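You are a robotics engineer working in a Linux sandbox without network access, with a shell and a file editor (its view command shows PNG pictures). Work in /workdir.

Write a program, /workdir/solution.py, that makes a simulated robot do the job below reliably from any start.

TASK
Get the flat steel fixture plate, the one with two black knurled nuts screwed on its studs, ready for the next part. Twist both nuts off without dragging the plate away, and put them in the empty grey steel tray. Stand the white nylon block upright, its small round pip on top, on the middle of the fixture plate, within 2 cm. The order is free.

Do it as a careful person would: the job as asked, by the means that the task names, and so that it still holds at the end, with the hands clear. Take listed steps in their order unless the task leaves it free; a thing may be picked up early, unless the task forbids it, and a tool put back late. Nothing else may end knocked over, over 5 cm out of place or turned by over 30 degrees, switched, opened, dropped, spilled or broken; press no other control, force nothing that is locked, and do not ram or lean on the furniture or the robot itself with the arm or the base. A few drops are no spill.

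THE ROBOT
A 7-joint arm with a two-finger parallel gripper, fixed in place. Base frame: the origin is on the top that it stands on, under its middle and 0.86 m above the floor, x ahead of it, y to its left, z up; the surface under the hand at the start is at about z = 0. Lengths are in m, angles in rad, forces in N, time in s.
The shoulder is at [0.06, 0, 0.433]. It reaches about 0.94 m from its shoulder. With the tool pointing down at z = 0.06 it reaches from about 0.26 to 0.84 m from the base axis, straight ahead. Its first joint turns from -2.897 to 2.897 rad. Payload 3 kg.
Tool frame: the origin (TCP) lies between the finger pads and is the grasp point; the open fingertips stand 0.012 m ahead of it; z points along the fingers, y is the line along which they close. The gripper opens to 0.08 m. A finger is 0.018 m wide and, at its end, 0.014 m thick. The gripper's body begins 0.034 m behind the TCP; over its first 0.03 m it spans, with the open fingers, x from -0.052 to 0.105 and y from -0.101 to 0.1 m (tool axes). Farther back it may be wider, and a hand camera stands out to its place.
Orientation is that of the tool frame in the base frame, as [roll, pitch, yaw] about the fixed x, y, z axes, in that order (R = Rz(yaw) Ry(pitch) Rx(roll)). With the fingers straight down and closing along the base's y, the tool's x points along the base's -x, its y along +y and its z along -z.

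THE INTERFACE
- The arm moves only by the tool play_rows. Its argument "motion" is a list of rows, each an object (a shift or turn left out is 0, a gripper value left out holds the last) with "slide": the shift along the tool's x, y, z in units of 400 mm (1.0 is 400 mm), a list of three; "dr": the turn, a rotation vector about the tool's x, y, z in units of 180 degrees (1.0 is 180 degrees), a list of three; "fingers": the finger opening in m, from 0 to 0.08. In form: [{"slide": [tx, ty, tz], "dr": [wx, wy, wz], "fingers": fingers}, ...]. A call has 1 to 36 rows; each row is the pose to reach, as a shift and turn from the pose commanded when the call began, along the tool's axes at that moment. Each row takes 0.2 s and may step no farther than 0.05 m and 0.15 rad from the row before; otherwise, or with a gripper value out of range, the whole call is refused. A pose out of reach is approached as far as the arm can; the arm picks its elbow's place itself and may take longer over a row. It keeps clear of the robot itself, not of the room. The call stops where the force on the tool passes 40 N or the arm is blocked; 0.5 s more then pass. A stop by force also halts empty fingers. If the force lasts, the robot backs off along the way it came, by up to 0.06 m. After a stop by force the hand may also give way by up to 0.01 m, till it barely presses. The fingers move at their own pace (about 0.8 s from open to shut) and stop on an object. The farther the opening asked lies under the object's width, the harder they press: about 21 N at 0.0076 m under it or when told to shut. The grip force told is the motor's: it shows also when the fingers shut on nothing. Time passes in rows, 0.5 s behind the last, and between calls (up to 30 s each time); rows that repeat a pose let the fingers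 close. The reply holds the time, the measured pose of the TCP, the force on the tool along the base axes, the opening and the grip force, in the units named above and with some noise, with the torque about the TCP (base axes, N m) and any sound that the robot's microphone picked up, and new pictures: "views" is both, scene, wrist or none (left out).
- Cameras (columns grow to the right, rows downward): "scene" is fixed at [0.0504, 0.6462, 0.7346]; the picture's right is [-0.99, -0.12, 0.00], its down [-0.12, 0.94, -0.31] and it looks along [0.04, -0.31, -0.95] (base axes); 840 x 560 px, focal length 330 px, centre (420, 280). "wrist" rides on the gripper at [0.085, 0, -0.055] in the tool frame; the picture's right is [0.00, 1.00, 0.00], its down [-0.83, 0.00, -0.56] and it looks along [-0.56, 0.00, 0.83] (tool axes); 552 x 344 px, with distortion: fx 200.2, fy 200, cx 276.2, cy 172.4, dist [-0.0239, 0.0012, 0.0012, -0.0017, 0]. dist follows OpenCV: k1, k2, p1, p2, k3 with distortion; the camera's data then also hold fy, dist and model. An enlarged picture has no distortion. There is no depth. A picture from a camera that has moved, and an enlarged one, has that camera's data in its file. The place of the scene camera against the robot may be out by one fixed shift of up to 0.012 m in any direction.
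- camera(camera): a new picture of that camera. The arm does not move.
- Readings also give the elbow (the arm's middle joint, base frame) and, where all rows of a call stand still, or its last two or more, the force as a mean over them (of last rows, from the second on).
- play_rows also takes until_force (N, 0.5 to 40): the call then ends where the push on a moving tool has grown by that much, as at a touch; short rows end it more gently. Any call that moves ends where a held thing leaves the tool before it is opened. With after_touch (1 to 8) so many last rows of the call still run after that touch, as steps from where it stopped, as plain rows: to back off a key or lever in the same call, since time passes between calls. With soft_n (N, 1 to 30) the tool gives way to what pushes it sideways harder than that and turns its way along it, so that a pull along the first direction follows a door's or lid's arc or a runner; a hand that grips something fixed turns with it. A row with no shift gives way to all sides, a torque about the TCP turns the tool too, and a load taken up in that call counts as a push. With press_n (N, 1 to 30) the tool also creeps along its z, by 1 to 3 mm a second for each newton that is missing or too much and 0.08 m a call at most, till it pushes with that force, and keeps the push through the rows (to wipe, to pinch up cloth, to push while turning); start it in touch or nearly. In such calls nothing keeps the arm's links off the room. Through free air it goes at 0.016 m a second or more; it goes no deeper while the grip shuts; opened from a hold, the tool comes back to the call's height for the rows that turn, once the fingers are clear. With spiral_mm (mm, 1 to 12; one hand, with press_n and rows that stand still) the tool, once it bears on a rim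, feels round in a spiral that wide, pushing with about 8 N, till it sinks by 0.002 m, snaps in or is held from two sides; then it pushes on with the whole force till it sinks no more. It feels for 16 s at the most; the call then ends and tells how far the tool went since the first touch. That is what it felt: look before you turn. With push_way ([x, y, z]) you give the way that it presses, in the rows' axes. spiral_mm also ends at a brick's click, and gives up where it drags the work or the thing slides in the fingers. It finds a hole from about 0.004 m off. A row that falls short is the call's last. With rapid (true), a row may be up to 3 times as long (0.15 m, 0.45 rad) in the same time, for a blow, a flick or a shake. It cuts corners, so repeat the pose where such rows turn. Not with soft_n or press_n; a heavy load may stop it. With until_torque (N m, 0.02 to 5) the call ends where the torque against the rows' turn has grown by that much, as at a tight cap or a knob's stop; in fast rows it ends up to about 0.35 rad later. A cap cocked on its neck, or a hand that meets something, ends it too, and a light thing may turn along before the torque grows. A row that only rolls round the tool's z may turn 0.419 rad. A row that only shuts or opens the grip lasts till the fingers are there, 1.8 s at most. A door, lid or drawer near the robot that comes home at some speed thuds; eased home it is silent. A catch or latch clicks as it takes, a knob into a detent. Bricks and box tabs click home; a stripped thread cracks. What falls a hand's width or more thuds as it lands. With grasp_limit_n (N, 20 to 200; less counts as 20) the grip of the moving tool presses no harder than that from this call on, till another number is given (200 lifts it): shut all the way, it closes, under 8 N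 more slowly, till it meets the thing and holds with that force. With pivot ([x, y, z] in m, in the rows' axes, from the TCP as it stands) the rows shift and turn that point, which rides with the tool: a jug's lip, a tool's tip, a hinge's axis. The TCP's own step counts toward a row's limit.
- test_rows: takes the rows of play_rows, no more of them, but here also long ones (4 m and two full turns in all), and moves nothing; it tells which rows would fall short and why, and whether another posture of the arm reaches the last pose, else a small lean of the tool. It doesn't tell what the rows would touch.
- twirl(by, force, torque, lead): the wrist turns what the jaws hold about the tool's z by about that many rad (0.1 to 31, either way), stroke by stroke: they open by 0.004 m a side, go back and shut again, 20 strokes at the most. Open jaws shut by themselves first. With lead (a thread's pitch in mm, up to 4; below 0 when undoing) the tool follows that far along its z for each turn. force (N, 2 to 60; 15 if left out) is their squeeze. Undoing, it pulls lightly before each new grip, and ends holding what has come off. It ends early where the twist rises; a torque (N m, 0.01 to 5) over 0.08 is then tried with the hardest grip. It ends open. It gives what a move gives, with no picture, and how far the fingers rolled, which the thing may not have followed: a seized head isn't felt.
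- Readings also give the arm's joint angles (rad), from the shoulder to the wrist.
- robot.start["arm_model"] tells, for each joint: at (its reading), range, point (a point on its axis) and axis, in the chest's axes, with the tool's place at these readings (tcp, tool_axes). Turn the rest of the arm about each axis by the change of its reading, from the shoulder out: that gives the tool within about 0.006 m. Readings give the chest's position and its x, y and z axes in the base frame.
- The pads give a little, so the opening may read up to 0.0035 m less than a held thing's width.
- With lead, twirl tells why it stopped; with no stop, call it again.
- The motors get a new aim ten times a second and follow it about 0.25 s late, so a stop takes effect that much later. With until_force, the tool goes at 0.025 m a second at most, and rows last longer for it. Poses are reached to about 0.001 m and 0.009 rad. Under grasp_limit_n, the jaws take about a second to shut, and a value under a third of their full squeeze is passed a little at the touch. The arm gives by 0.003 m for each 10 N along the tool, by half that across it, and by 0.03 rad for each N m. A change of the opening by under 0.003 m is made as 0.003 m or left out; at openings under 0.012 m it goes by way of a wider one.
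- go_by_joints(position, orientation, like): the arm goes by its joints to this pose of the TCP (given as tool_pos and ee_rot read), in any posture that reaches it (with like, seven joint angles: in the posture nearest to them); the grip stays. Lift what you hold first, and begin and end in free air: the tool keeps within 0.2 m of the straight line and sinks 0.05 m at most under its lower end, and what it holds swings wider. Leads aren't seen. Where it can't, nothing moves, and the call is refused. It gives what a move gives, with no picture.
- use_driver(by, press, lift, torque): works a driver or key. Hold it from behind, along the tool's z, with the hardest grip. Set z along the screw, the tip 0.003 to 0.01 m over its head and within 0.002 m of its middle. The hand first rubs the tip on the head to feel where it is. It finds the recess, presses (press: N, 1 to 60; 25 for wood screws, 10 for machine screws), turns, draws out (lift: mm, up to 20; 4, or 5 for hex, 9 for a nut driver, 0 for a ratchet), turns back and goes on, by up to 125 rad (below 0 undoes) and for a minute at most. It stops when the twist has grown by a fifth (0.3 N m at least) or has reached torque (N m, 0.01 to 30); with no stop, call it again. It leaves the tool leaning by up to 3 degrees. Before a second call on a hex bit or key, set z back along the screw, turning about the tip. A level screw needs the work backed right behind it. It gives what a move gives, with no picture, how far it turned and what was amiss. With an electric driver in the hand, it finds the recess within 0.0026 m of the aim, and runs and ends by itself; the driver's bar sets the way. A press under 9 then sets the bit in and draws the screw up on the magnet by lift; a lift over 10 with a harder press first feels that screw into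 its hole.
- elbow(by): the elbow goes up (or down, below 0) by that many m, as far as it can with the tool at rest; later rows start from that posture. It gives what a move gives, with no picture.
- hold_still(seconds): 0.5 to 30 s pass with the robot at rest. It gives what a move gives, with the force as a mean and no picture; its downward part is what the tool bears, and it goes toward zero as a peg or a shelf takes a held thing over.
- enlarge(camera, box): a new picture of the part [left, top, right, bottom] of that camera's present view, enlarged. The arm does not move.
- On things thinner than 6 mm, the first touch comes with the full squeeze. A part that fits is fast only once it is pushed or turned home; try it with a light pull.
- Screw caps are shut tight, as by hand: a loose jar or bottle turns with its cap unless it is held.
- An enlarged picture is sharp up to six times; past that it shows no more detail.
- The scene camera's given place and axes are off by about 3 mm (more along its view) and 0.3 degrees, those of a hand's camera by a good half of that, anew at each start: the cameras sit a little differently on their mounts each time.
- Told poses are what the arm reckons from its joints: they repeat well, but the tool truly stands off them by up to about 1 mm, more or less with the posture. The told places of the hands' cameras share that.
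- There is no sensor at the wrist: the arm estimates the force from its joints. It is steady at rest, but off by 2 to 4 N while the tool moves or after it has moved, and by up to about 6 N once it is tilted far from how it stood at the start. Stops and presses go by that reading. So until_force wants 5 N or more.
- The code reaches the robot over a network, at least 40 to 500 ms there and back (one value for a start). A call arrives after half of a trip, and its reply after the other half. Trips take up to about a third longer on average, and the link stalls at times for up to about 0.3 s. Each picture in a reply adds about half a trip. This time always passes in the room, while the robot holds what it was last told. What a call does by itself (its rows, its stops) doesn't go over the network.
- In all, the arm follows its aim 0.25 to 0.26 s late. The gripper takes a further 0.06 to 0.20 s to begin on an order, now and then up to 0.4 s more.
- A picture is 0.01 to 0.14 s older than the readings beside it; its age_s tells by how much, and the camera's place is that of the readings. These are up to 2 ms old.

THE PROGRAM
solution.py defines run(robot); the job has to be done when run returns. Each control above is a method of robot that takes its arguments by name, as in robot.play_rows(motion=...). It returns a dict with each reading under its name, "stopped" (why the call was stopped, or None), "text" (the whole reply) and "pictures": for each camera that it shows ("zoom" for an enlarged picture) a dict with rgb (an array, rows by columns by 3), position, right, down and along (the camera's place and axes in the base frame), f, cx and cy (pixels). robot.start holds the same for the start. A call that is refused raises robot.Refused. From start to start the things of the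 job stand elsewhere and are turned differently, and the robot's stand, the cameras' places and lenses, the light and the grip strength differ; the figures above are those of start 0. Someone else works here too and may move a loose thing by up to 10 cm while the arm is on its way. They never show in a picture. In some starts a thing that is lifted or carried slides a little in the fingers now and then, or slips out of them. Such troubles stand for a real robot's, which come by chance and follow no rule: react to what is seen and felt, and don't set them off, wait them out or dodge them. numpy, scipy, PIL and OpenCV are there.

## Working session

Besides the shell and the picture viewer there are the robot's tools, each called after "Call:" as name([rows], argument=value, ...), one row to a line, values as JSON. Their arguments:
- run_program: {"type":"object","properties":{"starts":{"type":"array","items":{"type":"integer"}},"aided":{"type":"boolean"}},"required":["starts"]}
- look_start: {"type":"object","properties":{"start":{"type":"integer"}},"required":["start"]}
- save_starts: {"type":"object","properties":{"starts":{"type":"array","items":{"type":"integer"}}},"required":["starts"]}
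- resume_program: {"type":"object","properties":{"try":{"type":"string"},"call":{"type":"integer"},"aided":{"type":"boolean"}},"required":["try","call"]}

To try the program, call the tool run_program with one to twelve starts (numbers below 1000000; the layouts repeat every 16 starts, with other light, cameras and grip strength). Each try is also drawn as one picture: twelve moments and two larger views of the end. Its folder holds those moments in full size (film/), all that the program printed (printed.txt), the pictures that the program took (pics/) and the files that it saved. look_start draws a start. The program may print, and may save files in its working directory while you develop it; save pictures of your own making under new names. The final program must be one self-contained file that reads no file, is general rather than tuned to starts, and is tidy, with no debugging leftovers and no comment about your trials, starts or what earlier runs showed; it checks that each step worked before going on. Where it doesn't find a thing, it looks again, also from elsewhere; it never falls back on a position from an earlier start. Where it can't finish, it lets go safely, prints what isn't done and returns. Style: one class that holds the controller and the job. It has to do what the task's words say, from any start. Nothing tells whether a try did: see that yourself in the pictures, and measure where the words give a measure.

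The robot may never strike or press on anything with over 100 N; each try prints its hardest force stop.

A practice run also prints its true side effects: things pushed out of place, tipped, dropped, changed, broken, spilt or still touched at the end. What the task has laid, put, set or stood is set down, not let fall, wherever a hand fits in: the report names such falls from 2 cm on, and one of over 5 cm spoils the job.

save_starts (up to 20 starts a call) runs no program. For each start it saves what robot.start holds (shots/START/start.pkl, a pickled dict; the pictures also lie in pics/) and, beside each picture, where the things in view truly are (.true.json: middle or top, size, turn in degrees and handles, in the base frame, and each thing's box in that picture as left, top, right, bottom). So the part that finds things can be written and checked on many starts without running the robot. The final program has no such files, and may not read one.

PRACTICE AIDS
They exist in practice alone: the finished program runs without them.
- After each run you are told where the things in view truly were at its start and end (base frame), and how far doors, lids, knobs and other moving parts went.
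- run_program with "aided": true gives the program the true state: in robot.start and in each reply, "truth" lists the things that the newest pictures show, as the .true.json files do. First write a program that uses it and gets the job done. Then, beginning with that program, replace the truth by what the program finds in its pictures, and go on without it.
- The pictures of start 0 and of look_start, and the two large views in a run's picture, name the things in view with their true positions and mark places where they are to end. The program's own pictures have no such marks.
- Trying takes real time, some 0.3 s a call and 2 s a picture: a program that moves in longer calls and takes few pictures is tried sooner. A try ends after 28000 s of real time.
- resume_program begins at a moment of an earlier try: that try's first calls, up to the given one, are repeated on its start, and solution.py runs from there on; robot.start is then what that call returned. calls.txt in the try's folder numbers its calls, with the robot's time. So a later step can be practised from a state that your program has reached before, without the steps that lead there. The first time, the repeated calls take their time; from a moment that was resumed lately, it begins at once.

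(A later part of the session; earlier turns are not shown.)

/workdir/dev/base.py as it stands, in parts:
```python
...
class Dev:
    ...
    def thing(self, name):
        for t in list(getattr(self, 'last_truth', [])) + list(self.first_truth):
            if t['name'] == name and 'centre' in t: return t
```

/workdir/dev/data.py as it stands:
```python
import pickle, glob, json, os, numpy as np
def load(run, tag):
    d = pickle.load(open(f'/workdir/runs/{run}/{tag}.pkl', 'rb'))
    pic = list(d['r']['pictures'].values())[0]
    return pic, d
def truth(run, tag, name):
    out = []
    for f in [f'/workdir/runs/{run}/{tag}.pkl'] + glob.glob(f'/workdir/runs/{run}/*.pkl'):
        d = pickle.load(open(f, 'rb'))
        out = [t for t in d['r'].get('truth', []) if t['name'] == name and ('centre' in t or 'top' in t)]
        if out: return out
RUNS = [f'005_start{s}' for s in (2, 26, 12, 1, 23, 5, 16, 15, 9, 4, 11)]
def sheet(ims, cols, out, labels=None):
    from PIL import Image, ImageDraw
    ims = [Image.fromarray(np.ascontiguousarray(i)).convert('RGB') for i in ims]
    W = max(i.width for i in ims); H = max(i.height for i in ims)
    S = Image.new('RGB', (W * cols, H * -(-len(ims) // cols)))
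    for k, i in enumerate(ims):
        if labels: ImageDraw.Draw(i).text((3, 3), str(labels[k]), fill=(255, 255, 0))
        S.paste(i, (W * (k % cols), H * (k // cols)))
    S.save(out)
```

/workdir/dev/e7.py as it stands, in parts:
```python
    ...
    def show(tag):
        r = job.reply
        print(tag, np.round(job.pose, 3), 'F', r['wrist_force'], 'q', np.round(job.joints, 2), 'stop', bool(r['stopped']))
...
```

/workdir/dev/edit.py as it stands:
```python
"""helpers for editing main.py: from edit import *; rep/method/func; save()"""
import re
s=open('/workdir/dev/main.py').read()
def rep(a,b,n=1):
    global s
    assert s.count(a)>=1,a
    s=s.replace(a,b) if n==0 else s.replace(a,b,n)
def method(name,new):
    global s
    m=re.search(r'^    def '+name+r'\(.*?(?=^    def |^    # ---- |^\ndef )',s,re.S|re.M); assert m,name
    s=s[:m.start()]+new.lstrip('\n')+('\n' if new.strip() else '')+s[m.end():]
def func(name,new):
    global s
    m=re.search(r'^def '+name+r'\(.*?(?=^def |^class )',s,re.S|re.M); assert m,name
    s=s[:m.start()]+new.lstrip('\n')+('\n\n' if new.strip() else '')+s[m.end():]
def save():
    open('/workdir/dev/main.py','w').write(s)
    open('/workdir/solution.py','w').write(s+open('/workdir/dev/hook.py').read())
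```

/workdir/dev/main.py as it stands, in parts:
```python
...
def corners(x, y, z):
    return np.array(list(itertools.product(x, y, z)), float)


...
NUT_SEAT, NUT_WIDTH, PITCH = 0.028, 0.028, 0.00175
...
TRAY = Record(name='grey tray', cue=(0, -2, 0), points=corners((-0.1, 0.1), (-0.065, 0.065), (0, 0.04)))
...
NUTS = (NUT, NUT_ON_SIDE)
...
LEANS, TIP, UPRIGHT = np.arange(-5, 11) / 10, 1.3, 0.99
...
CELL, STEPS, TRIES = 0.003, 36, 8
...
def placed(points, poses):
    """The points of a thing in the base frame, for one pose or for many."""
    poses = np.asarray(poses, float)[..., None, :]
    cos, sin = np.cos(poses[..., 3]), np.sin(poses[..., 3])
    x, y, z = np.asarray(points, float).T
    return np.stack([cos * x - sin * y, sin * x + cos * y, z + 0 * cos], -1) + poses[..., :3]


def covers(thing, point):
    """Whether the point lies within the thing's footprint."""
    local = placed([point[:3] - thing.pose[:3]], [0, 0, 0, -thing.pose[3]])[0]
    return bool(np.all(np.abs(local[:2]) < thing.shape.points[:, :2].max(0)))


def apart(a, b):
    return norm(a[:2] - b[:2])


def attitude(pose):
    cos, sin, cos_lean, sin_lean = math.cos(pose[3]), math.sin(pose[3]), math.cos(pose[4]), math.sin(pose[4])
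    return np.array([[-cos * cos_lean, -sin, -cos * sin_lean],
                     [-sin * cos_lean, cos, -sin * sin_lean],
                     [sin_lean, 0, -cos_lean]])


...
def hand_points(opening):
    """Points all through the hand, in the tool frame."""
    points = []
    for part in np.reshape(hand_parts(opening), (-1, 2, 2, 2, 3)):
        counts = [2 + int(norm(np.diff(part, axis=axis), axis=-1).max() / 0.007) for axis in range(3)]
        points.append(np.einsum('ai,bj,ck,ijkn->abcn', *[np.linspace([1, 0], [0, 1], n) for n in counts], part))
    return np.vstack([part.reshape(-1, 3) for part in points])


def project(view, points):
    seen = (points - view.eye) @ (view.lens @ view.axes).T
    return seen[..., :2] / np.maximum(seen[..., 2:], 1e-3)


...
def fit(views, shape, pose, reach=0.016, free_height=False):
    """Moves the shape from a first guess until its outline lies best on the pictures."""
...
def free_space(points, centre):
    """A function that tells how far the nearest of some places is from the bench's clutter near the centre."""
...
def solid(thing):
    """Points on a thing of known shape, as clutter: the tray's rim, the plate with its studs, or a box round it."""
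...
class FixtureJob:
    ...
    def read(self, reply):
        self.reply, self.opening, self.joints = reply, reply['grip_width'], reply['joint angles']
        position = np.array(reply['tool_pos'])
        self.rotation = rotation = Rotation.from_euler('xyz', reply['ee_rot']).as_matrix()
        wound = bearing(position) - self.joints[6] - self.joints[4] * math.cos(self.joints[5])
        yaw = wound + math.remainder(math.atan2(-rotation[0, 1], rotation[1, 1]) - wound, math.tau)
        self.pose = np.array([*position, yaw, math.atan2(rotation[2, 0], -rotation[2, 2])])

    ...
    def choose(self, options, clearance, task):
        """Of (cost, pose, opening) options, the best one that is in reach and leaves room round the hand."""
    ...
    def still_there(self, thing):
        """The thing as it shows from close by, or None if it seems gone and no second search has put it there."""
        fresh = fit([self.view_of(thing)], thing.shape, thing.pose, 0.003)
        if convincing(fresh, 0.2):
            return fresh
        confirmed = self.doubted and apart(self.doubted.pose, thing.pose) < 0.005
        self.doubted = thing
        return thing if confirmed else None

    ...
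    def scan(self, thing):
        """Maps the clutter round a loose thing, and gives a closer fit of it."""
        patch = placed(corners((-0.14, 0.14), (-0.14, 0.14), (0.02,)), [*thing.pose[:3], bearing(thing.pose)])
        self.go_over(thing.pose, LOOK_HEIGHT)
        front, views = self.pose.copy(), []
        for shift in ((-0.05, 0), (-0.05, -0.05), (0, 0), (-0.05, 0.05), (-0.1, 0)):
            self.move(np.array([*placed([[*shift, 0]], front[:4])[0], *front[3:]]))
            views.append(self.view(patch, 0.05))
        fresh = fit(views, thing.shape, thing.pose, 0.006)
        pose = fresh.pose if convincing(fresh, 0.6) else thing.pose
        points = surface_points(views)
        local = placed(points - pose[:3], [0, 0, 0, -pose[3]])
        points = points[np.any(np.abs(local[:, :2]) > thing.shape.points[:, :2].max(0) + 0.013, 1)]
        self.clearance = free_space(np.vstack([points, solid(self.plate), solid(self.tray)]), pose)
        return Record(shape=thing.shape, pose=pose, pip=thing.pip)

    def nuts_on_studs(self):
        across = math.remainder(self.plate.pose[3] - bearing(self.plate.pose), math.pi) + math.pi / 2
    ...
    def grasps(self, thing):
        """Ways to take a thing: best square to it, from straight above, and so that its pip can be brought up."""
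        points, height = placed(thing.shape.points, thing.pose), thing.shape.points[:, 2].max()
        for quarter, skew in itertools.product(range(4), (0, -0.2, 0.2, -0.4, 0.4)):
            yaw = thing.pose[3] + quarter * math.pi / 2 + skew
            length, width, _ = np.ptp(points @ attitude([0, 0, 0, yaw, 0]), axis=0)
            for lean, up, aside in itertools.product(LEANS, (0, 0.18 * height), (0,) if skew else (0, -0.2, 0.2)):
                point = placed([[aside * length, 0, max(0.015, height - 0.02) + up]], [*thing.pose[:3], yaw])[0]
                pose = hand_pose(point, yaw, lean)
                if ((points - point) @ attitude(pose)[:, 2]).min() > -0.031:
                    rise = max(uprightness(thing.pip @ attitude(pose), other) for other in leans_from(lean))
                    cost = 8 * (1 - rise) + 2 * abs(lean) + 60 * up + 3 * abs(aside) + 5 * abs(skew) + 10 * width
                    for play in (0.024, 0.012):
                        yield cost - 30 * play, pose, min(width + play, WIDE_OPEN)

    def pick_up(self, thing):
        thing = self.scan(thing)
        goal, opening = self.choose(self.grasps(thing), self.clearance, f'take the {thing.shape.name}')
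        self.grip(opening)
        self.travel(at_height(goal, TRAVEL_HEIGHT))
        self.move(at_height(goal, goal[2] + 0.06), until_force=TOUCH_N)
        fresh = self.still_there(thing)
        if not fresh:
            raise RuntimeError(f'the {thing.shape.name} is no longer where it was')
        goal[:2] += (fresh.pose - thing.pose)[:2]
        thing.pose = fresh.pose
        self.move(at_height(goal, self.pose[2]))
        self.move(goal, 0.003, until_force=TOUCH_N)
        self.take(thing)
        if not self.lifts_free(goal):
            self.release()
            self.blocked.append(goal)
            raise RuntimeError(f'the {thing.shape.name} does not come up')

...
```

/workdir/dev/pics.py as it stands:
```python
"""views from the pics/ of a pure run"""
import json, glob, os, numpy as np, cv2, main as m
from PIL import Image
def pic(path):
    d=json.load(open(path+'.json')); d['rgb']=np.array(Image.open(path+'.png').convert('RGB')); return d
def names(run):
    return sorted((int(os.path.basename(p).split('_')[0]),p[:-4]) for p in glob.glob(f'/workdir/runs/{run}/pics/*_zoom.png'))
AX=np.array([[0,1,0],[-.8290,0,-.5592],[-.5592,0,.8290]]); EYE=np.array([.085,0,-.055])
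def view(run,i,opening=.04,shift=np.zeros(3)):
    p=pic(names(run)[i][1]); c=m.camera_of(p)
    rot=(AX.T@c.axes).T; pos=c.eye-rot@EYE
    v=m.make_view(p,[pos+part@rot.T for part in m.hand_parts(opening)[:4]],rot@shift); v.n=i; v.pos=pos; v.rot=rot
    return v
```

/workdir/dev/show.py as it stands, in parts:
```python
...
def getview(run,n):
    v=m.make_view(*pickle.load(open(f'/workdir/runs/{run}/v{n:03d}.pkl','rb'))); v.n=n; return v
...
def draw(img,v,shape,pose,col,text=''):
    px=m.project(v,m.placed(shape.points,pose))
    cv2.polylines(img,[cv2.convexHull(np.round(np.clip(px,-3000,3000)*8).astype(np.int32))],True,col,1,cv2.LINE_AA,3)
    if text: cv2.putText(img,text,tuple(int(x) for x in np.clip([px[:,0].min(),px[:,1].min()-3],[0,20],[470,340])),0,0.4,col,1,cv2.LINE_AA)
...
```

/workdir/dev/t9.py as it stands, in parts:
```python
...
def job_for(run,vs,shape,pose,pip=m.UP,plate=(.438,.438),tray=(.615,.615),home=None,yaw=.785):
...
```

```bash
cd /workdir/dev && cat > t32.py <<'E'
import numpy as np, main as m, show, cv2
from t9 import job_for
from data import sheet
run='028_start5031'
def d(t): return f"{'SIDE' if t.shape is m.NUT_ON_SIDE else 'NUT '} {t.pose} s{t.score:.2f} w{t.weakest:.2f} seen{t.seen:.2f} sp{t.spread:.2f}"
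for p in ([.507,.56,0,2.2],[.506,.558,0,2.356],[.508,.561,0,2.094],[.5122,.5607,0,2.2],[.507,.56,0,.52]):
    try: job=job_for(run,range(16,21),m.NUT_ON_SIDE,p,plate=(.437,.436),tray=(.615,.615),yaw=.775)
    except RuntimeError as e: print(p,e)
for ns in ((13,14,15),range(16,21),range(13,21)):
    vs=[show.getview(run,n) for n in ns]
    for a in np.arange(6)*np.pi/6: print(ns,d(m.fit(vs,m.NUT_ON_SIDE,[.5122,.5607,0,a],.008)))
ims=[]
for n in (13,14,15,16,18,20):
    v=show.getview(run,n); img=np.clip(v.rgb*1.8,0,255).astype(np.uint8)
    c=m.project(v,np.array([[.507,.56,.014]]))[0].astype(int)
    show.draw(img,v,m.NUT_ON_SIDE,np.array([.507,.56,0,2.2]),(0,255,0))
    x,y=np.clip(c-45,0,[552-90,344-90])
    ims.append(cv2.resize(img[y:y+90,x:x+90],None,fx=2.5,fy=2.5,interpolation=cv2.INTER_CUBIC))
sheet(ims,6,'/workdir/view/a.png',list('abcdef'))
E
python3 t32.py
```

```text
028_start5031 [0.502 0.557 0.015 3.771 0.   ] 0.044 skew 0.0 room 0.0043 spare 0.061 roll 2.87 bend 0.61 0.7 s
028_start5031 [0.502 0.554 0.02  3.927 0.   ] 0.044 skew 0.0 room 0.0057 spare 0.065 roll 3.03 bend 0.61 0.3 s
[0.508, 0.561, 0, 2.094] the hand lacks the room or the reach to x
[0.5122, 0.5607, 0, 2.2] the hand lacks the room or the reach to x
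[0.507, 0.56, 0, 0.52] the hand lacks the room or the reach to x
(13, 14, 15) SIDE [0.512 0.558 0.    0.   ] s0.37 w0.08 seen0.65 sp1.21
(13, 14, 15) SIDE [0.512 0.561 0.    0.524] s0.43 w0.17 seen0.64 sp1.27
(13, 14, 15) SIDE [0.504 0.558 0.    1.047] s0.35 w0.06 seen0.71 sp0.81
(13, 14, 15) SIDE [0.502 0.557 0.    1.571] s0.34 w0.06 seen0.73 sp0.77
(13, 14, 15) SIDE [0.502 0.557 0.    2.094] s0.35 w0.05 seen0.71 sp0.65
(13, 14, 15) SIDE [0.506 0.558 0.    2.618] s0.35 w0.07 seen0.69 sp0.88
range(16, 21) SIDE [0.515 0.565 0.    0.   ] s0.30 w0.08 seen1.00 sp0.88
range(16, 21) SIDE [0.512 0.566 0.    0.524] s0.31 w0.08 seen1.00 sp0.69
range(16, 21) SIDE [0.516 0.567 0.    1.047] s0.30 w0.08 seen1.00 sp0.75
range(16, 21) SIDE [0.514 0.557 0.    1.571] s0.31 w0.04 seen1.00 sp0.90
range(16, 21) SIDE [0.516 0.566 0.    2.094] s0.32 w0.09 seen1.00 sp0.77
range(16, 21) SIDE [0.516 0.568 0.    2.618] s0.29 w0.06 seen1.00 sp0.67
range(13, 21) SIDE [0.511 0.563 0.    0.   ] s0.31 w0.08 seen0.86 sp0.84
range(13, 21) SIDE [0.509 0.563 0.    0.524] s0.33 w0.08 seen0.86 sp0.72
range(13, 21) SIDE [0.508 0.563 0.    1.047] s0.28 w0.07 seen0.86 sp0.67
range(13, 21) SIDE [0.514 0.557 0.    1.571] s0.31 w0.05 seen0.88 sp1.01
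range(13, 21) SIDE [0.514 0.564 0.    2.094] s0.33 w0.08 seen0.84 sp0.83
range(13, 21) SIDE [0.515 0.567 0.    2.618] s0.29 w0.07 seen0.83 sp0.60
```

View /workdir/view/a.png

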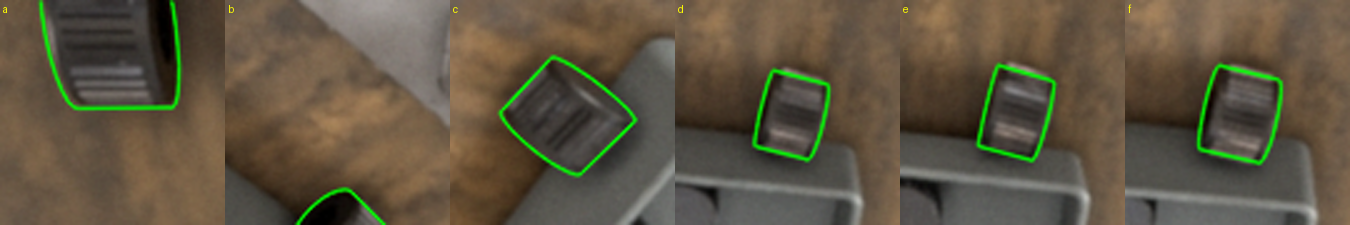

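```bash
cd /workdir/dev && python3 - <<'E'
from edit import *
rep('''def apart(a, b):''','''def out_of_wall(pose, tray):
    """The pose of a loose thing, moved away from the tray's side if it was seen closer to it than it can lie."""
    local = placed([pose[:3] - tray.pose[:3]], [0, 0, 0, -tray.pose[3]])[0]
    outside = local - np.clip(local, TRAY.points.min(0), TRAY.points.max(0))
    gap = norm(outside[:2])
    if not 0 < gap < NUT_WIDTH / 2:
        return pose
    return pose + [*placed([outside * (NUT_WIDTH / 2 / gap - 1)], [0, 0, 0, tray.pose[3]])[0, :2], 0, 0]


def apart(a, b):''')
rep('''        return Record(shape=thing.shape, pose=pose, pip=thing.pip)

    def nuts_on_studs''','''        return Record(shape=thing.shape, pose=out_of_wall(pose, self.tray), pip=thing.pip)

    def nuts_on_studs''')
rep('''        goal[:2] += (fresh.pose - thing.pose)[:2]
        thing.pose = fresh.pose
''','''        pose = out_of_wall(fresh.pose, self.tray)
        goal[:2] += (pose - thing.pose)[:2]
        thing.pose = pose
''')
rep('''        for quarter, skew in itertools.product(range(4), (0, -0.2, 0.2, -0.4, 0.4)):
            yaw = thing.pose[3] + quarter * math.pi / 2 + skew
            length, width, _ = np.ptp(points @ attitude([0, 0, 0, yaw, 0]), axis=0)
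            for lean, up, aside in itertools.product(LEANS, (0, 0.18 * height), (0,) if skew else (0, -0.2, 0.2)):
''','''        along_tray = math.remainder(self.tray.pose[3] - thing.pose[3], math.pi / 2)
        ways = [*itertools.product((0, along_tray), (0, -0.2, 0.2)), *itertools.product((-0.2, 0.2, -0.4, 0.4), (0,))]
        for quarter, (skew, aside) in itertools.product(range(4), ways):
            yaw = thing.pose[3] + quarter * math.pi / 2 + skew
            length, width, _ = np.ptp(points @ attitude([0, 0, 0, yaw, 0]), axis=0)
            for lean, up in itertools.product(LEANS, (0, 0.18 * height)):
''')
save()
E
cat > t33.py <<'E'
import re,numpy as np, main as m
from t9 import job_for
run='028_start5031'; tray=m.Record(pose=np.array([.615,.615,0,.775]))
L=open(f'/workdir/runs/{run}/log.txt').read()
for g in re.finditer(r'> scan.*\n\s+v(\d+)(?:.*\n){5}\s+< scan (\w+)(\[.*\])',L):
    n=int(g.group(1)); p=m.out_of_wall(np.array(eval(g.group(3))),tray); print(g.group(2),g.group(3),p,end=' ')
    try: job_for(run,range(n,n+5),getattr(m,g.group(2)),p,plate=(.437,.436),tray=(.615,.615),yaw=.775)
    except RuntimeError as e: print(e)
for p in ([.508,.561,0,2.094],[.507,.56,0,.52],[.507,.56,0,1.57]):
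    try: job_for(run,range(16,21),m.NUT_ON_SIDE,p,plate=(.437,.436),tray=(.615,.615),yaw=.775)
    except RuntimeError as e: print(p,e)
E
python3 t33.py; awk 'length>120' main.py
```

```text
NUT_ON_SIDE [0.5122, 0.5607, 0.0, 0.5236] [0.51  0.559 0.    0.524] 028_start5031 [0.507 0.555 0.015 0.775 0.   ] 0.056 skew 0.25 room 0.0021 spare 0.060 roll -0.12 bend 0.62 1.4 s
NUT_ON_SIDE [0.5112, 0.5619, 0.0, 3.4034] [0.509 0.56  0.    3.403] 028_start5031 [0.505 0.556 0.015 3.917 0.   ] 0.058 skew 0.51 room 0.0031 spare 0.061 roll 3.02 bend 0.61 2.4 s
NUT_ON_SIDE [0.5137, 0.5641, 0.0, 6.545] [0.509 0.56  0.    6.545] 028_start5031 [0.505 0.556 0.015 0.775 0.   ] 0.058 skew 0.51 room 0.0045 spare 0.061 roll -0.12 bend 0.61 2.4 s
NUT_ON_SIDE [0.5117, 0.5617, 0.0, 3.4034] [0.51  0.56  0.    3.403] 028_start5031 [0.505 0.555 0.015 3.917 0.   ] 0.058 skew 0.51 room 0.0028 spare 0.061 roll 3.02 bend 0.61 2.4 s
NUT_ON_SIDE [0.5131, 0.5666, 0.0, 0.5236] [0.508 0.561 0.    0.524] 028_start5031 [0.504 0.558 0.015 3.917 0.   ] 0.056 skew 0.25 room 0.0017 spare 0.059 roll 3.02 bend 0.62 2.3 s
NUT_ON_SIDE [0.5141, 0.5672, 0.0, 0.5236] [0.508 0.561 0.    0.524] 028_start5031 [0.504 0.558 0.015 0.775 0.   ] 0.056 skew 0.25 room 0.0021 spare 0.059 roll -0.12 bend 0.62 2.9 s
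NUT_ON_SIDE [0.5141, 0.5643, 0.0, 3.4034] [0.509 0.56  0.    3.403] 028_start5031 [0.505 0.555 0.015 3.917 0.   ] 0.058 skew 0.51 room 0.0045 spare 0.061 roll 3.02 bend 0.61 1.1 s
NUT_ON_SIDE [0.5134, 0.5668, 0.0, 0.5236] [0.508 0.561 0.    0.524] 028_start5031 [0.504 0.558 0.015 0.775 0.   ] 0.056 skew 0.25 room 0.0016 spare 0.059 roll -0.12 bend 0.62 1.2 s
028_start5031 [0.503 0.557 0.015 0.775 0.   ] 0.05 skew 0.25 room 0.0029 spare 0.061 roll -0.12 bend 0.61 2.0 s
028_start5031 [0.503 0.556 0.015 0.775 0.   ] 0.056 skew 0.26 room 0.0036 spare 0.061 roll -0.12 bend 0.61 2.3 s
028_start5031 [0.502 0.555 0.015 3.917 0.   ] 0.058 skew 0.78 room 0.004 spare 0.062 roll 3.02 bend 0.61 2.3 s
```

Call:
resume_program(try="027_start5031", call=211)

```text
start 5031: the program ran to its end; ended at 1166 s after 342 calls; force stops 0; side effects: arbor tray was pushed out of place; picture: runs/029_start5031/film.png
truly, at the start (base frame, m): fixture plate middle [0.438, 0.438, 0.023], turned 45.0 degrees; arbor tray top [0.615, 0.615, 0.004], turned 45.0 degrees; nylon blank middle [0.49, 0.718, 0.022], turned 45.0 degrees; front bush middle [0.191, 0.445, 0.027], slid to 0.0 (shut 0.0, open 0.016); steel link middle [0.202, 0.457, 0.011], turned 45.0 degrees; knurled nut middle [0.41, 0.41, 0.038], turned 45.0 degrees; press ram middle [0.021, 0.403, 0.243], slid to 0.0 (shut 0.0, open 0.06); rear bush middle [0.127, 0.509, 0.027], slid to 0.0 (shut 0.0, open 0.016); knurled nut middle [0.467, 0.467, 0.038], turned 45.0 degrees; steel link middle [0.139, 0.52, 0.011], turned 45.0 degrees; press lever middle [0.005, 0.493, 0.326], turned to 0.0 degrees (shut 0.0, open 150.0); collet middle [0.156, 0.672, 0.024], turned 45.0 degrees; collet nut middle [0.354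, 0.75, 0.083], turned 45.0 degrees; collet middle [0.354, 0.75, 0.072], turned 65.0 degrees; collet middle [0.129, 0.716, 0.024], turned 85.0 degrees; collet chuck middle [0.354, 0.75, 0.042], turned 45.0 degrees
truly, at the end (base frame, m): fixture plate middle [0.437, 0.436, 0.023], turned 46.0 degrees; arbor tray top [0.542, 0.69, 0.037], turned 136.0 degrees; nylon blank middle [0.488, 0.72, 0.022], turned 42.0 degrees; knurled nut middle [0.602, 0.586, 0.014], turned 133.0 degrees; knurled nut middle [0.602, 0.633, 0.022], turned -135.0 degrees
truly, parts that move: front bush slides from 0 (shut) to 16 (open) mm: 0 at the start, 0 to 0 on the way, 0 at the end; press ram slides from 0 (shut) to 60 (open) mm: 0 at the start, 0 to 0 on the way, 0 at the end; rear bush slides from 0 (shut) to 16 (open) mm: 0 at the start, 0 to 0 on the way, 0 at the end; press lever turns from 0 (shut) to 150 (open) degrees: 0 at the start, 0 to 0 on the way, 0 at the end; nylon pip slides from 0 (shut) to 5 (open) mm: -0 at the start, -0 to -0 on the way, 0 at the end; middle bench drawer slides from 0 (shut) to 360 (open) mm: 0 at the start, 0 to 0 on the way, 0 at the end; aluminium pip slides from 0 (shut) to 5 (open) mm: -0 at the start, -0 to -0 on the way, 0 at the end; brass pip slides from 0 (shut) to 5 (open) mm: 0 at the start, 0 to 0 on the way, 0 at the end
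Setback: the grey tray was not found.
Setback: the grey tray was not found.
Setback: the grey tray was not found.
Setback: the grey tray was not found.
Setback: the grey tray was not found.
Setback: the grey tray was not found.
Setback: the grey tray was not found.
Setback: the grey tray was not found.
Setback: the grey tray was not found.
Not done: the two nuts are not both in the tray; the block does not stand on the middle of the plate.
```

```bash
cd /workdir
grep -n "STOP\|! \|< choose\|< still_there\|> take \|< find_stray\|< scan" runs/029_start5031/log.txt | cut -c1-190 | head -40
```

```text
40: < find_stray_nut NUT_ON_SIDE[0.5124, 0.561, 0.0, 0.5236] s0.41/0.16 seen0.64 w0.11 sp1.20
48:  < scan NUT_ON_SIDE[0.508, 0.5613, 0.0, 0.5236]
49:  < choose [[0.508, 0.5613, 0.015, 2.2944, 0.0]; 0.0492]
51:  < still_there NUT_ON_SIDE[0.5098, 0.5639, 0.0, 0.5236] s0.59/0.20 seen1.00 w0.09 sp2.02
52:  > take [NUT_ON_SIDE[0.5076, 0.5618, 0.0, 0.5236]] t 538.5
55: < choose [[0.5951, 0.5841, 0.0202, 3.9213, 0.2]; 0.0402]
58: < still_there None
86:   ! find RuntimeError('the grey tray was not found')
87:! store_nut RuntimeError('the grey tray was not found')
90: < choose [[0.5951, 0.5841, 0.0202, 3.9213, 0.2]; 0.0402]
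93: < still_there TRAY[0.6151, 0.6151, 0.0, 0.7797] s0.42/0.26 seen1.00 w0.01 sp0.46
95:    STOP 638.3 [0.5961, 0.5843, 0.0524, 3.9238, 0.1991] w 0.0301 F [0.1, 1.1, 1.2] stopped in row 20: the force on the tool changed by as much as was asked; the commanded po None None
96:    STOP 643.4 [0.5965, 0.5836, 0.0228, 3.9143, 0.197] w 0.0323 F [1.3, -1.8, 2.1] stopped in row 19: the force on the tool changed by as much as was asked; the commanded po None None
125:   ! find RuntimeError('the grey tray was not found')
126:! take_next RuntimeError('the grey tray was not found')
155:   ! find RuntimeError('the grey tray was not found')
156:! take_next RuntimeError('the grey tray was not found')
185:   ! find RuntimeError('the grey tray was not found')
186:! take_next RuntimeError('the grey tray was not found')
215:   ! find RuntimeError('the grey tray was not found')
216:! take_next RuntimeError('the grey tray was not found')
245:   ! find RuntimeError('the grey tray was not found')
246:! take_next RuntimeError('the grey tray was not found')
275:   ! find RuntimeError('the grey tray was not found')
276:! take_next RuntimeError('the grey tray was not found')
305:   ! find RuntimeError('the grey tray was not found')
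306:! take_next RuntimeError('the grey tray was not found')
335:   ! find RuntimeError('the grey tray was not found')
336:! take_next RuntimeError('the grey tray was not found')
```

```bash
cd /workdir && sed -n 49,66p runs/029_start5031/log.txt | cut -c1-230; echo ...; sed -n 84,104p runs/029_start5031/log.txt | cut -c1-230; cd dev; cat tr.py | head -12
```

```text
  < choose [[0.508, 0.5613, 0.015, 2.2944, 0.0]; 0.0492]
     v21 [0.5085, 0.5618, 0.0752, 2.2916, 0.004]
  < still_there NUT_ON_SIDE[0.5098, 0.5639, 0.0, 0.5236] s0.59/0.20 seen1.00 w0.09 sp2.02
  > take [NUT_ON_SIDE[0.5076, 0.5618, 0.0, 0.5236]] t 538.5
  < lifts_free True
> store_nut [] t 546.6
 < choose [[0.5951, 0.5841, 0.0202, 3.9213, 0.2]; 0.0402]
 > carry [[0.5951, 0.5841, 0.0202, 3.9213, 0.2]] t 546.6
    v22 [0.5954, 0.5848, 0.087, 3.9203, 0.211]
 < still_there None
     v23 [0.5754, 0.5718, 0.2495, 0.8397, -0.011]
   > find [[rec]; [0.6151, 0.6151, 0.0, 0.7797]] t 559.7
      v24 [0.5737, 0.5716, 0.3303, 0.8376, 0.002]
    < spot [TRAY[0.6162, 1.3482, 0.0, 2.3093] s0.21/-0.03 seen0.84 w0.16 sp0.55; TRAY[0.3992, 1.1943, 0.0, 2.7925] s0.16/-0.05 seen1.00 w0.05 sp1.34]
      v25 [0.5749, 0.57, 0.329, 2.3365, 0.007]
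    < spot []
      v26 [0.5751, 0.5706, 0.3304, 3.9356, 0.003]
    < spot [TRAY[0.3931, 0.4702, 0.0, 2.4435] s0.16/-0.00 seen0.83 w0.09 sp0.36]
...
      v36 [0.597, 0.3383, 0.3301, -0.9363, -0.016]
    < spot []
   ! find RuntimeError('the grey tray was not found')
! store_nut RuntimeError('the grey tray was not found')
> get_clear [] t 622.5
> store_nut [] t 622.5
 < choose [[0.5951, 0.5841, 0.0202, 3.9213, 0.2]; 0.0402]
 > carry [[0.5951, 0.5841, 0.0202, 3.9213, 0.2]] t 622.5
    v37 [0.596, 0.5835, 0.0835, 3.9218, 0.196]
 < still_there TRAY[0.6151, 0.6151, 0.0, 0.7797] s0.42/0.26 seen1.00 w0.01 sp0.46
 > set_down [[0.5951, 0.5841, 0.0202, 3.9213, 0.2]] t 633.7
    STOP 638.3 [0.5961, 0.5843, 0.0524, 3.9238, 0.1991] w 0.0301 F [0.1, 1.1, 1.2] stopped in row 20: the force on the tool changed by as much as was asked; the commanded po None None
    STOP 643.4 [0.5965, 0.5836, 0.0228, 3.9143, 0.197] w 0.0323 F [1.3, -1.8, 2.1] stopped in row 19: the force on the tool changed by as much as was asked; the commanded po None None
 < set_down True
> take_next [] t 646.5
     v38 [0.5751, 0.5699, 0.2502, 0.8346, -0.0]
   > find [[rec]; [0.6151, 0.6151, 0.0, 0.7797]] t 654.1
      v39 [0.5747, 0.5711, 0.3291, 0.8376, 0.003]
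    < spot [TRAY[0.6139, 1.3443, 0.0, 2.2691] s0.19/-0.04 seen0.69 w0.16 sp0.47; TRAY[0.3983, 1.1943, 0.0, 2.7925] s0.16/-0.04 seen1.00 w0.05 sp1.36]
      v40 [0.5749, 0.5705, 0.3307, 2.3436, 0.003]
    < spot [TRAY[-0.0863, 0.5017, 0.0, 2.3093] s0.16/-0.02 seen1.00 w-0.22 sp1.14; TRAY[0.596, 1.3426, 0.0, 2.3093] s0.17/-0.04 seen1.00 w0.15 sp0.81; TRAY[-0.0096, 0.3746, 0.0, 0.8324] s0.16/-0.08 seen1.00 w0.13 sp1.25]
import pickle,numpy as np,sys
np.set_printoptions(precision=2,suppress=True,linewidth=200)
fits,trail=pickle.load(open(f'/workdir/runs/{sys.argv[1]}/fits.pkl','rb'))
a,b=float(sys.argv[2]),float(sys.argv[3])
for i,t in enumerate(trail):
    if a<=t[0]<=b: print(round(t[0],1),np.round(t[1],3).tolist(),t[2],np.round(t[3],0).tolist(),np.round(t[4],2).tolist())
```

View /workdir/runs/029_start5031/film.png

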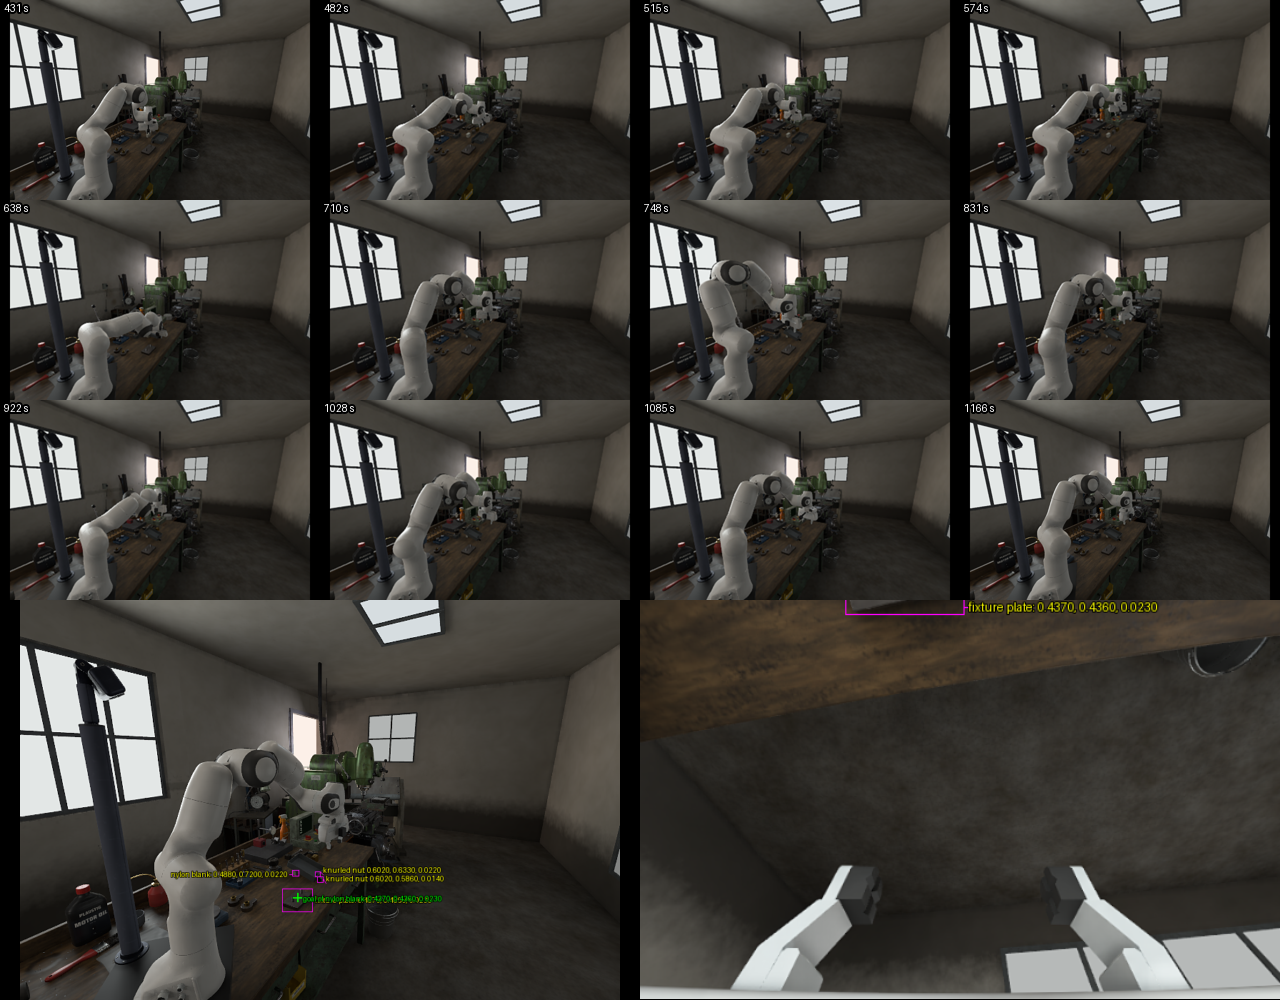

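```bash
cd /workdir/dev && python3 tr.py 029_start5031 520 560 | cut -c1-150; python3 - <<'E'
import numpy as np, show
from data import sheet
ns=(21,22,23)
sheet([np.clip(show.getview('029_start5031',n).rgb*1.6,0,255).astype(np.uint8) for n in ns],3,'/workdir/view/a.png',[str(n) for n in ns])
E
```

```text
520.0 [0.45, 0.483, 0.25, 0.904, 0.002] 0.0099 [-0.0, 1.0, 1.0] [0.91, 0.45, -0.02, 1.94, 0.02, 0.75, -0.03]
525.5 [0.45, 0.484, 0.25, 0.904, 0.003] 0.049 [-0.0, 1.0, 1.0] [0.91, 0.45, -0.02, 1.94, 0.02, 0.76, -0.02]
528.5 [0.508, 0.561, 0.17, 2.296, 0.0] 0.049 [-1.0, -2.0, 2.0] [0.74, 0.87, 0.2, 1.45, -0.21, 0.84, -1.29]
532.8 [0.508, 0.562, 0.075, 2.292, 0.004] 0.049 [-0.0, -0.0, 1.0] [0.76, 1.07, 0.18, 1.37, -0.24, 0.72, -1.27]
533.7 [0.508, 0.562, 0.075, 2.292, -0.005] 0.049 [-0.0, -0.0, 0.0] [0.75, 1.07, 0.18, 1.37, -0.24, 0.73, -1.27]
538.5 [0.508, 0.562, 0.016, 2.297, -0.002] 0.049 [1.0, -0.0, 2.0] [0.77, 1.22, 0.17, 1.25, -0.25, 0.7, -1.28]
544.0 [0.507, 0.561, 0.016, 2.294, 0.002] 0.0302 [2.0, 1.0, 4.0] [0.77, 1.22, 0.17, 1.25, -0.25, 0.7, -1.27]
546.6 [0.507, 0.561, 0.034, 2.303, -0.005] 0.0302 [-0.0, 2.0, -3.0] [0.76, 1.17, 0.18, 1.29, -0.25, 0.71, -1.28]
548.7 [0.506, 0.561, 0.085, 2.301, 0.001] 0.0302 [2.0, -1.0, -6.0] [0.74, 1.04, 0.19, 1.39, -0.25, 0.74, -1.27]
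552.1 [0.595, 0.585, 0.087, 3.92, 0.211] 0.0302 [2.0, 1.0, -4.0] [0.56, 1.27, 0.42, 1.07, -0.63, 0.7, -2.81]
553.4 [0.596, 0.583, 0.168, 3.918, 0.21] 0.0302 [0.0, 1.0, -4.0] [0.51, 1.09, 0.48, 1.2, -0.6, 0.76, -2.81]
556.5 [0.586, 0.576, 0.21, 2.377, 0.084] 0.0302 [-1.0, -0.0, -4.0] [0.72, 1.06, 0.23, 1.0, -0.32, 1.12, -1.4]
559.7 [0.575, 0.572, 0.25, 0.84, -0.011] 0.0302 [0.0, 0.0, -6.0] [0.83, 0.92, 0.02, 1.14, -0.0, 1.08, -0.0]
```

View /workdir/view/a.png

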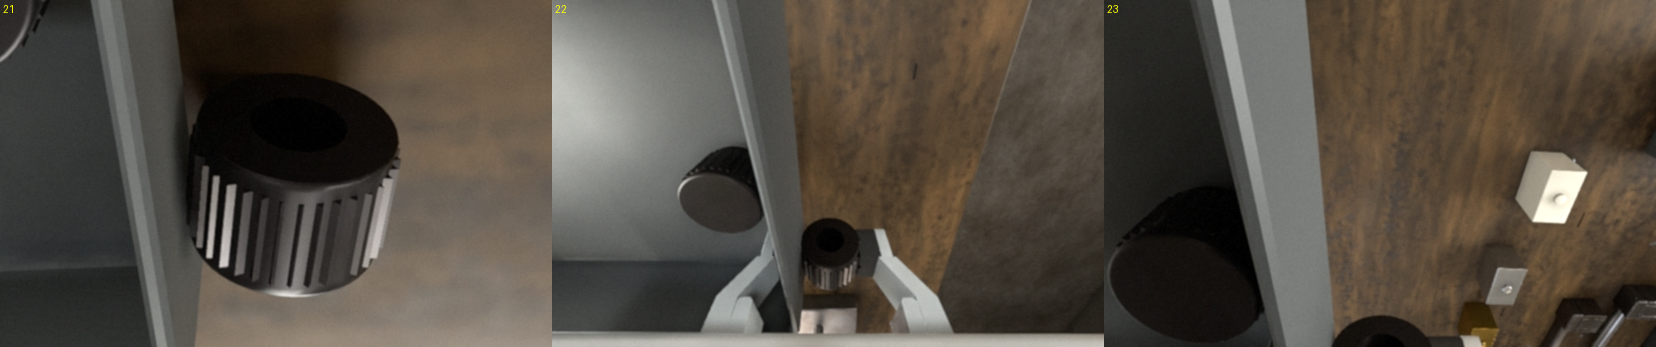

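```bash
cd /workdir/dev && cat > t34.py <<'E'
"""random nuts by the tray's outer walls: does any chosen grasp have the wall between or in the fingers?"""
import sys,math,importlib,numpy as np
from multiprocessing import Pool
m=importlib.import_module(sys.argv[1])
def one(seed):
    r=np.random.default_rng(seed); yaw=r.choice([0,.785])+r.normal()*.01
    c=np.array([math.cos(yaw),math.sin(yaw)]); u=r.choice([.82,.87]) if yaw>.4 else .67
    job=m.FixtureJob.__new__(m.FixtureJob); job.held=None; job.blocked=[]
    job.tray=m.Record(shape=m.TRAY,pose=np.array([*(c*u),0,yaw])); job.plate=m.Record(shape=m.PLATE,pose=np.array([*(c*(u-.25)),0,yaw]))
    g=.014+r.uniform(0,.006)
    loc=[-.1-g,r.uniform(-.06,.06),0] if r.random()<.7 else [r.uniform(-.1,-.03),r.choice([-1,1])*(.065+g),0]
    th=m.Record(shape=m.NUTS[r.integers(2)],pose=np.array([*m.placed([loc],job.tray.pose)[0],r.integers(12)*math.pi/12]),pip=m.UP)
    cl=m.free_space(np.vstack([m.solid(job.plate),m.solid(job.tray)]),th.pose)
    try: goal,o=job.choose(job.grasps(th),cl,'x')
    except RuntimeError: return 'none'
    tips=goal[:3]+m.corners((-.009,.009),(-o/2-.014,o/2+.014),(.012,))@m.attitude(goal).T
    return 'WALL' if any(m.covers(job.tray,p) for p in tips) else 'ok'
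if __name__=='__main__':
    from collections import Counter
    print(sys.argv[1],Counter(Pool(4).map(one,range(160))))
E
cp main.py main_029.py
python3 - <<'E'
from edit import *
rep('''    """Points all through the hand, in the tool frame."""
    points = []
''','''    """Points all through the hand in the tool frame, so close between the fingertips that a thin wall meets one."""
    points = [corners((-0.01, 0.01), np.linspace(-opening / 2, opening / 2, 81), (0.012,))]
''')
rep('''        confirmed = self.doubted and apart(self.doubted.pose, thing.pose) < 0.005
''','''        confirmed = self.doubted and self.doubted is not thing and apart(self.doubted.pose, thing.pose) < 0.005
''')
save()
E
export OMP_NUM_THREADS=1; for v in main_027 main_029 main; do python3 t34.py $v; done; python3 t33.py | sed 's/.*028_start5031//' | cut -c1-70; awk 'length>120' main.py
```

```text
main_027 Counter({'ok': 116, 'none': 35, 'WALL': 9})
main_029 Counter({'ok': 155, 'none': 3, 'WALL': 2})
main Counter({'ok': 156, 'none': 4})
 [0.507 0.555 0.015 0.775 0.   ] 0.056 skew 0.25 room 0.0021 spare 0.0
 [0.505 0.556 0.015 3.917 0.   ] 0.058 skew 0.51 room 0.0031 spare 0.0
 [0.505 0.556 0.015 0.775 0.   ] 0.058 skew 0.51 room 0.0045 spare 0.0
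 [0.505 0.555 0.015 3.917 0.   ] 0.058 skew 0.51 room 0.0028 spare 0.0
 [0.504 0.558 0.015 3.917 0.   ] 0.056 skew 0.25 room 0.0017 spare 0.0
 [0.504 0.558 0.015 0.775 0.   ] 0.056 skew 0.25 room 0.0021 spare 0.0
 [0.505 0.555 0.015 3.917 0.   ] 0.058 skew 0.51 room 0.0045 spare 0.0
 [0.504 0.558 0.015 0.775 0.   ] 0.056 skew 0.25 room 0.0016 spare 0.0
 [0.503 0.557 0.015 0.775 0.   ] 0.05 skew 0.25 room 0.0029 spare 0.06
 [0.503 0.556 0.015 0.775 0.   ] 0.056 skew 0.26 room 0.0036 spare 0.0
 [0.502 0.555 0.015 3.917 0.   ] 0.058 skew 0.78 room 0.004 spare 0.06
```

```bash
cd /workdir
tail -3 solution.py
```

```text
    _log('camera_error', _fmt(job.camera_error), 'cpu', round(_time.process_time() - t0), 'clock', job.reply['clock'])
    pickle.dump((_FITS, _TRAIL), open('fits.pkl', 'wb'))
STEPS = 14
```

Call:
resume_program(try="027_start5031", call=211)

```text
start 5031: the program ran to its end; ended at 1099 s after 362 calls; force stops 0; side effects: none; picture: runs/030_start5031/film.png
truly, at the start (base frame, m): fixture plate middle [0.438, 0.438, 0.023], turned 45.0 degrees; arbor tray top [0.615, 0.615, 0.004], turned 45.0 degrees; nylon blank middle [0.49, 0.718, 0.022], turned 45.0 degrees; front bush middle [0.191, 0.445, 0.027], slid to 0.0 (shut 0.0, open 0.016); steel link middle [0.202, 0.457, 0.011], turned 45.0 degrees; knurled nut middle [0.41, 0.41, 0.038], turned 45.0 degrees; press ram middle [0.021, 0.403, 0.243], slid to 0.0 (shut 0.0, open 0.06); rear bush middle [0.127, 0.509, 0.027], slid to 0.0 (shut 0.0, open 0.016); knurled nut middle [0.467, 0.467, 0.038], turned 45.0 degrees; steel link middle [0.139, 0.52, 0.011], turned 45.0 degrees; press lever middle [0.005, 0.493, 0.326], turned to 0.0 degrees (shut 0.0, open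 150.0); collet middle [0.156, 0.672, 0.024], turned 45.0 degrees; collet nut middle [0.354, 0.75, 0.083], turned 45.0 degrees; collet middle [0.354, 0.75, 0.072], turned 65.0 degrees; collet middle [0.129, 0.716, 0.024], turned 85.0 degrees; collet chuck middle [0.354, 0.75, 0.042], turned 45.0 degrees
truly, at the end (base frame, m): fixture plate middle [0.437, 0.436, 0.023], turned 46.0 degrees; arbor tray top [0.615, 0.616, 0.004], turned 45.0 degrees; nylon blank middle [0.49, 0.816, 0.022], turned 44.0 degrees; collet nut middle [0.354, 0.75, 0.083], turned 45.0 degrees; collet middle [0.354, 0.75, 0.072], turned 65.0 degrees; collet chuck middle [0.354, 0.75, 0.042], turned 45.0 degrees; knurled nut middle [0.564, 0.563, 0.014], turned 137.0 degrees; knurled nut middle [0.596, 0.597, 0.018], turned -136.0 degrees; collet middle [0.156, 0.672, 0.024], turned 45.0 degrees; front bush middle [0.191, 0.445, 0.027], slid to 0.0 (shut 0.0, open 0.016); nylon pip middle [0.49, 0.816, 0.044], slid to 0.0 (shut 0.0, open 0.005); steel link middle [0.202, 0.457, 0.011], turned 45.0 degrees; arbor tray middle [0.615, 0.616, 0.02], turned 45.0 degrees; collet middle [0.182, 0.769, 0.024], turned 105.0 degrees; rear bush middle [0.127, 0.509, 0.027], slid to 0.0 (shut 0.0, open 0.016); collet tray middle [0.17, 0.721, 0.01], turned 45.0 degrees
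truly, parts that move: front bush slides from 0 (shut) to 16 (open) mm: 0 at the start, 0 to 0 on the way, 0 at the end; press ram slides from 0 (shut) to 60 (open) mm: 0 at the start, 0 to 0 on the way, 0 at the end; rear bush slides from 0 (shut) to 16 (open) mm: 0 at the start, 0 to 0 on the way, 0 at the end; press lever turns from 0 (shut) to 150 (open) degrees: 0 at the start, 0 to 0 on the way, 0 at the end; nylon pip slides from 0 (shut) to 5 (open) mm: -0 at the start, -0 to -0 on the way, 0 at the end; middle bench drawer slides from 0 (shut) to 360 (open) mm: 0 at the start, 0 to 0 on the way, 0 at the end; aluminium pip slides from 0 (shut) to 5 (open) mm: -0 at the start, -0 to -0 on the way, -0 at the end; brass pip slides from 0 (shut) to 5 (open) mm: 0 at the start, 0 to 0 on the way, 0 at the end
Setback: the hand lacks the room or the reach to take the nut.
Setback: the nylon block is no longer where it was.
Setback: the hand lacks the room or the reach to take the nylon block.
Setback: the hand lacks the room or the reach to take the nylon block.
Setback: the hand lacks the room or the reach to take the nylon block.
Setback: the hand lacks the room or the reach to take the nylon block.
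Setback: the hand lacks the room or the reach to take the nylon block.
Setback: the hand lacks the room or the reach to take the nylon block.
Setback: the hand lacks the room or the reach to take the nylon block.
Not done: the block does not stand on the middle of the plate.
```

```bash
cd /workdir && cp dev/main.py solution.py && cp dev/main.py dev/main_031.py && python3 -c "import ast; ast.parse(open('solution.py').read())" && diff dev/main_027.py solution.py | grep '^>'
```

```text
> CELL, STEPS, TRIES = 0.003, 36, 8
> def out_of_wall(pose, tray):
>     """The pose of a loose thing, moved away from the tray's side if it was seen closer to it than it can lie."""
>     local = placed([pose[:3] - tray.pose[:3]], [0, 0, 0, -tray.pose[3]])[0]
>     outside = local - np.clip(local, TRAY.points.min(0), TRAY.points.max(0))
>     gap = norm(outside[:2])
>     if not 0 < gap < NUT_WIDTH / 2:
>         return pose
>     return pose + [*placed([outside * (NUT_WIDTH / 2 / gap - 1)], [0, 0, 0, tray.pose[3]])[0, :2], 0, 0]
> 
> 
>     """Points all through the hand in the tool frame, so close between the fingertips that a thin wall meets one."""
>     points = [corners((-0.01, 0.01), np.linspace(-opening / 2, opening / 2, 81), (0.012,))]
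> def convincing(thing, seen=0.8, weakest=0.09):
>     return thing.score > 0.2 and thing.weakest > weakest
>             raise RuntimeError(f'the hand lacks the room or the reach to {task}')
>         """Searches outwards from where a nut was last held. It may lie on its side, and against something dark."""
>             views = self.survey(point, 0.13)
>             for rough in self.spot(views, NUTS, point, 0.14):
>                 if rough.weakest > 0.02 and all(apart(rough.pose, other.pose) > 0.022 for other in known):
>                     poses = [rough.pose + [0, 0, 0, turn] for turn in np.arange(6) * math.pi / 12]
>                     nut = max((best_fit(views, NUTS, pose, 0.006) for pose in poses), key=merit)
>                     if nut_like(nut) and convincing(nut, 0.6, 0.07):
>                         return nut
>         confirmed = self.doubted and self.doubted is not thing and apart(self.doubted.pose, thing.pose) < 0.005
>         return Record(shape=thing.shape, pose=out_of_wall(pose, self.tray), pip=thing.pip)
>         along_tray = math.remainder(self.tray.pose[3] - thing.pose[3], math.pi / 2)
>         ways = [*itertools.product((0, along_tray), (0, -0.2, 0.2)), *itertools.product((-0.2, 0.2, -0.4, 0.4), (0,))]
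>         for quarter, (skew, aside) in itertools.product(range(4), ways):
>             for lean, up in itertools.product(LEANS, (0, 0.18 * height)):
>         pose = out_of_wall(fresh.pose, self.tray)
>         goal[:2] += (pose - thing.pose)[:2]
>         thing.pose = pose
>             setbacks_running = 0
>                 if self.attempt(self.deliver if self.held else self.take_next):
>                     setbacks_running = 0
>                 else:
>                     setbacks_running += 1
>                 if self.block_stands or setbacks_running == TRIES:
```

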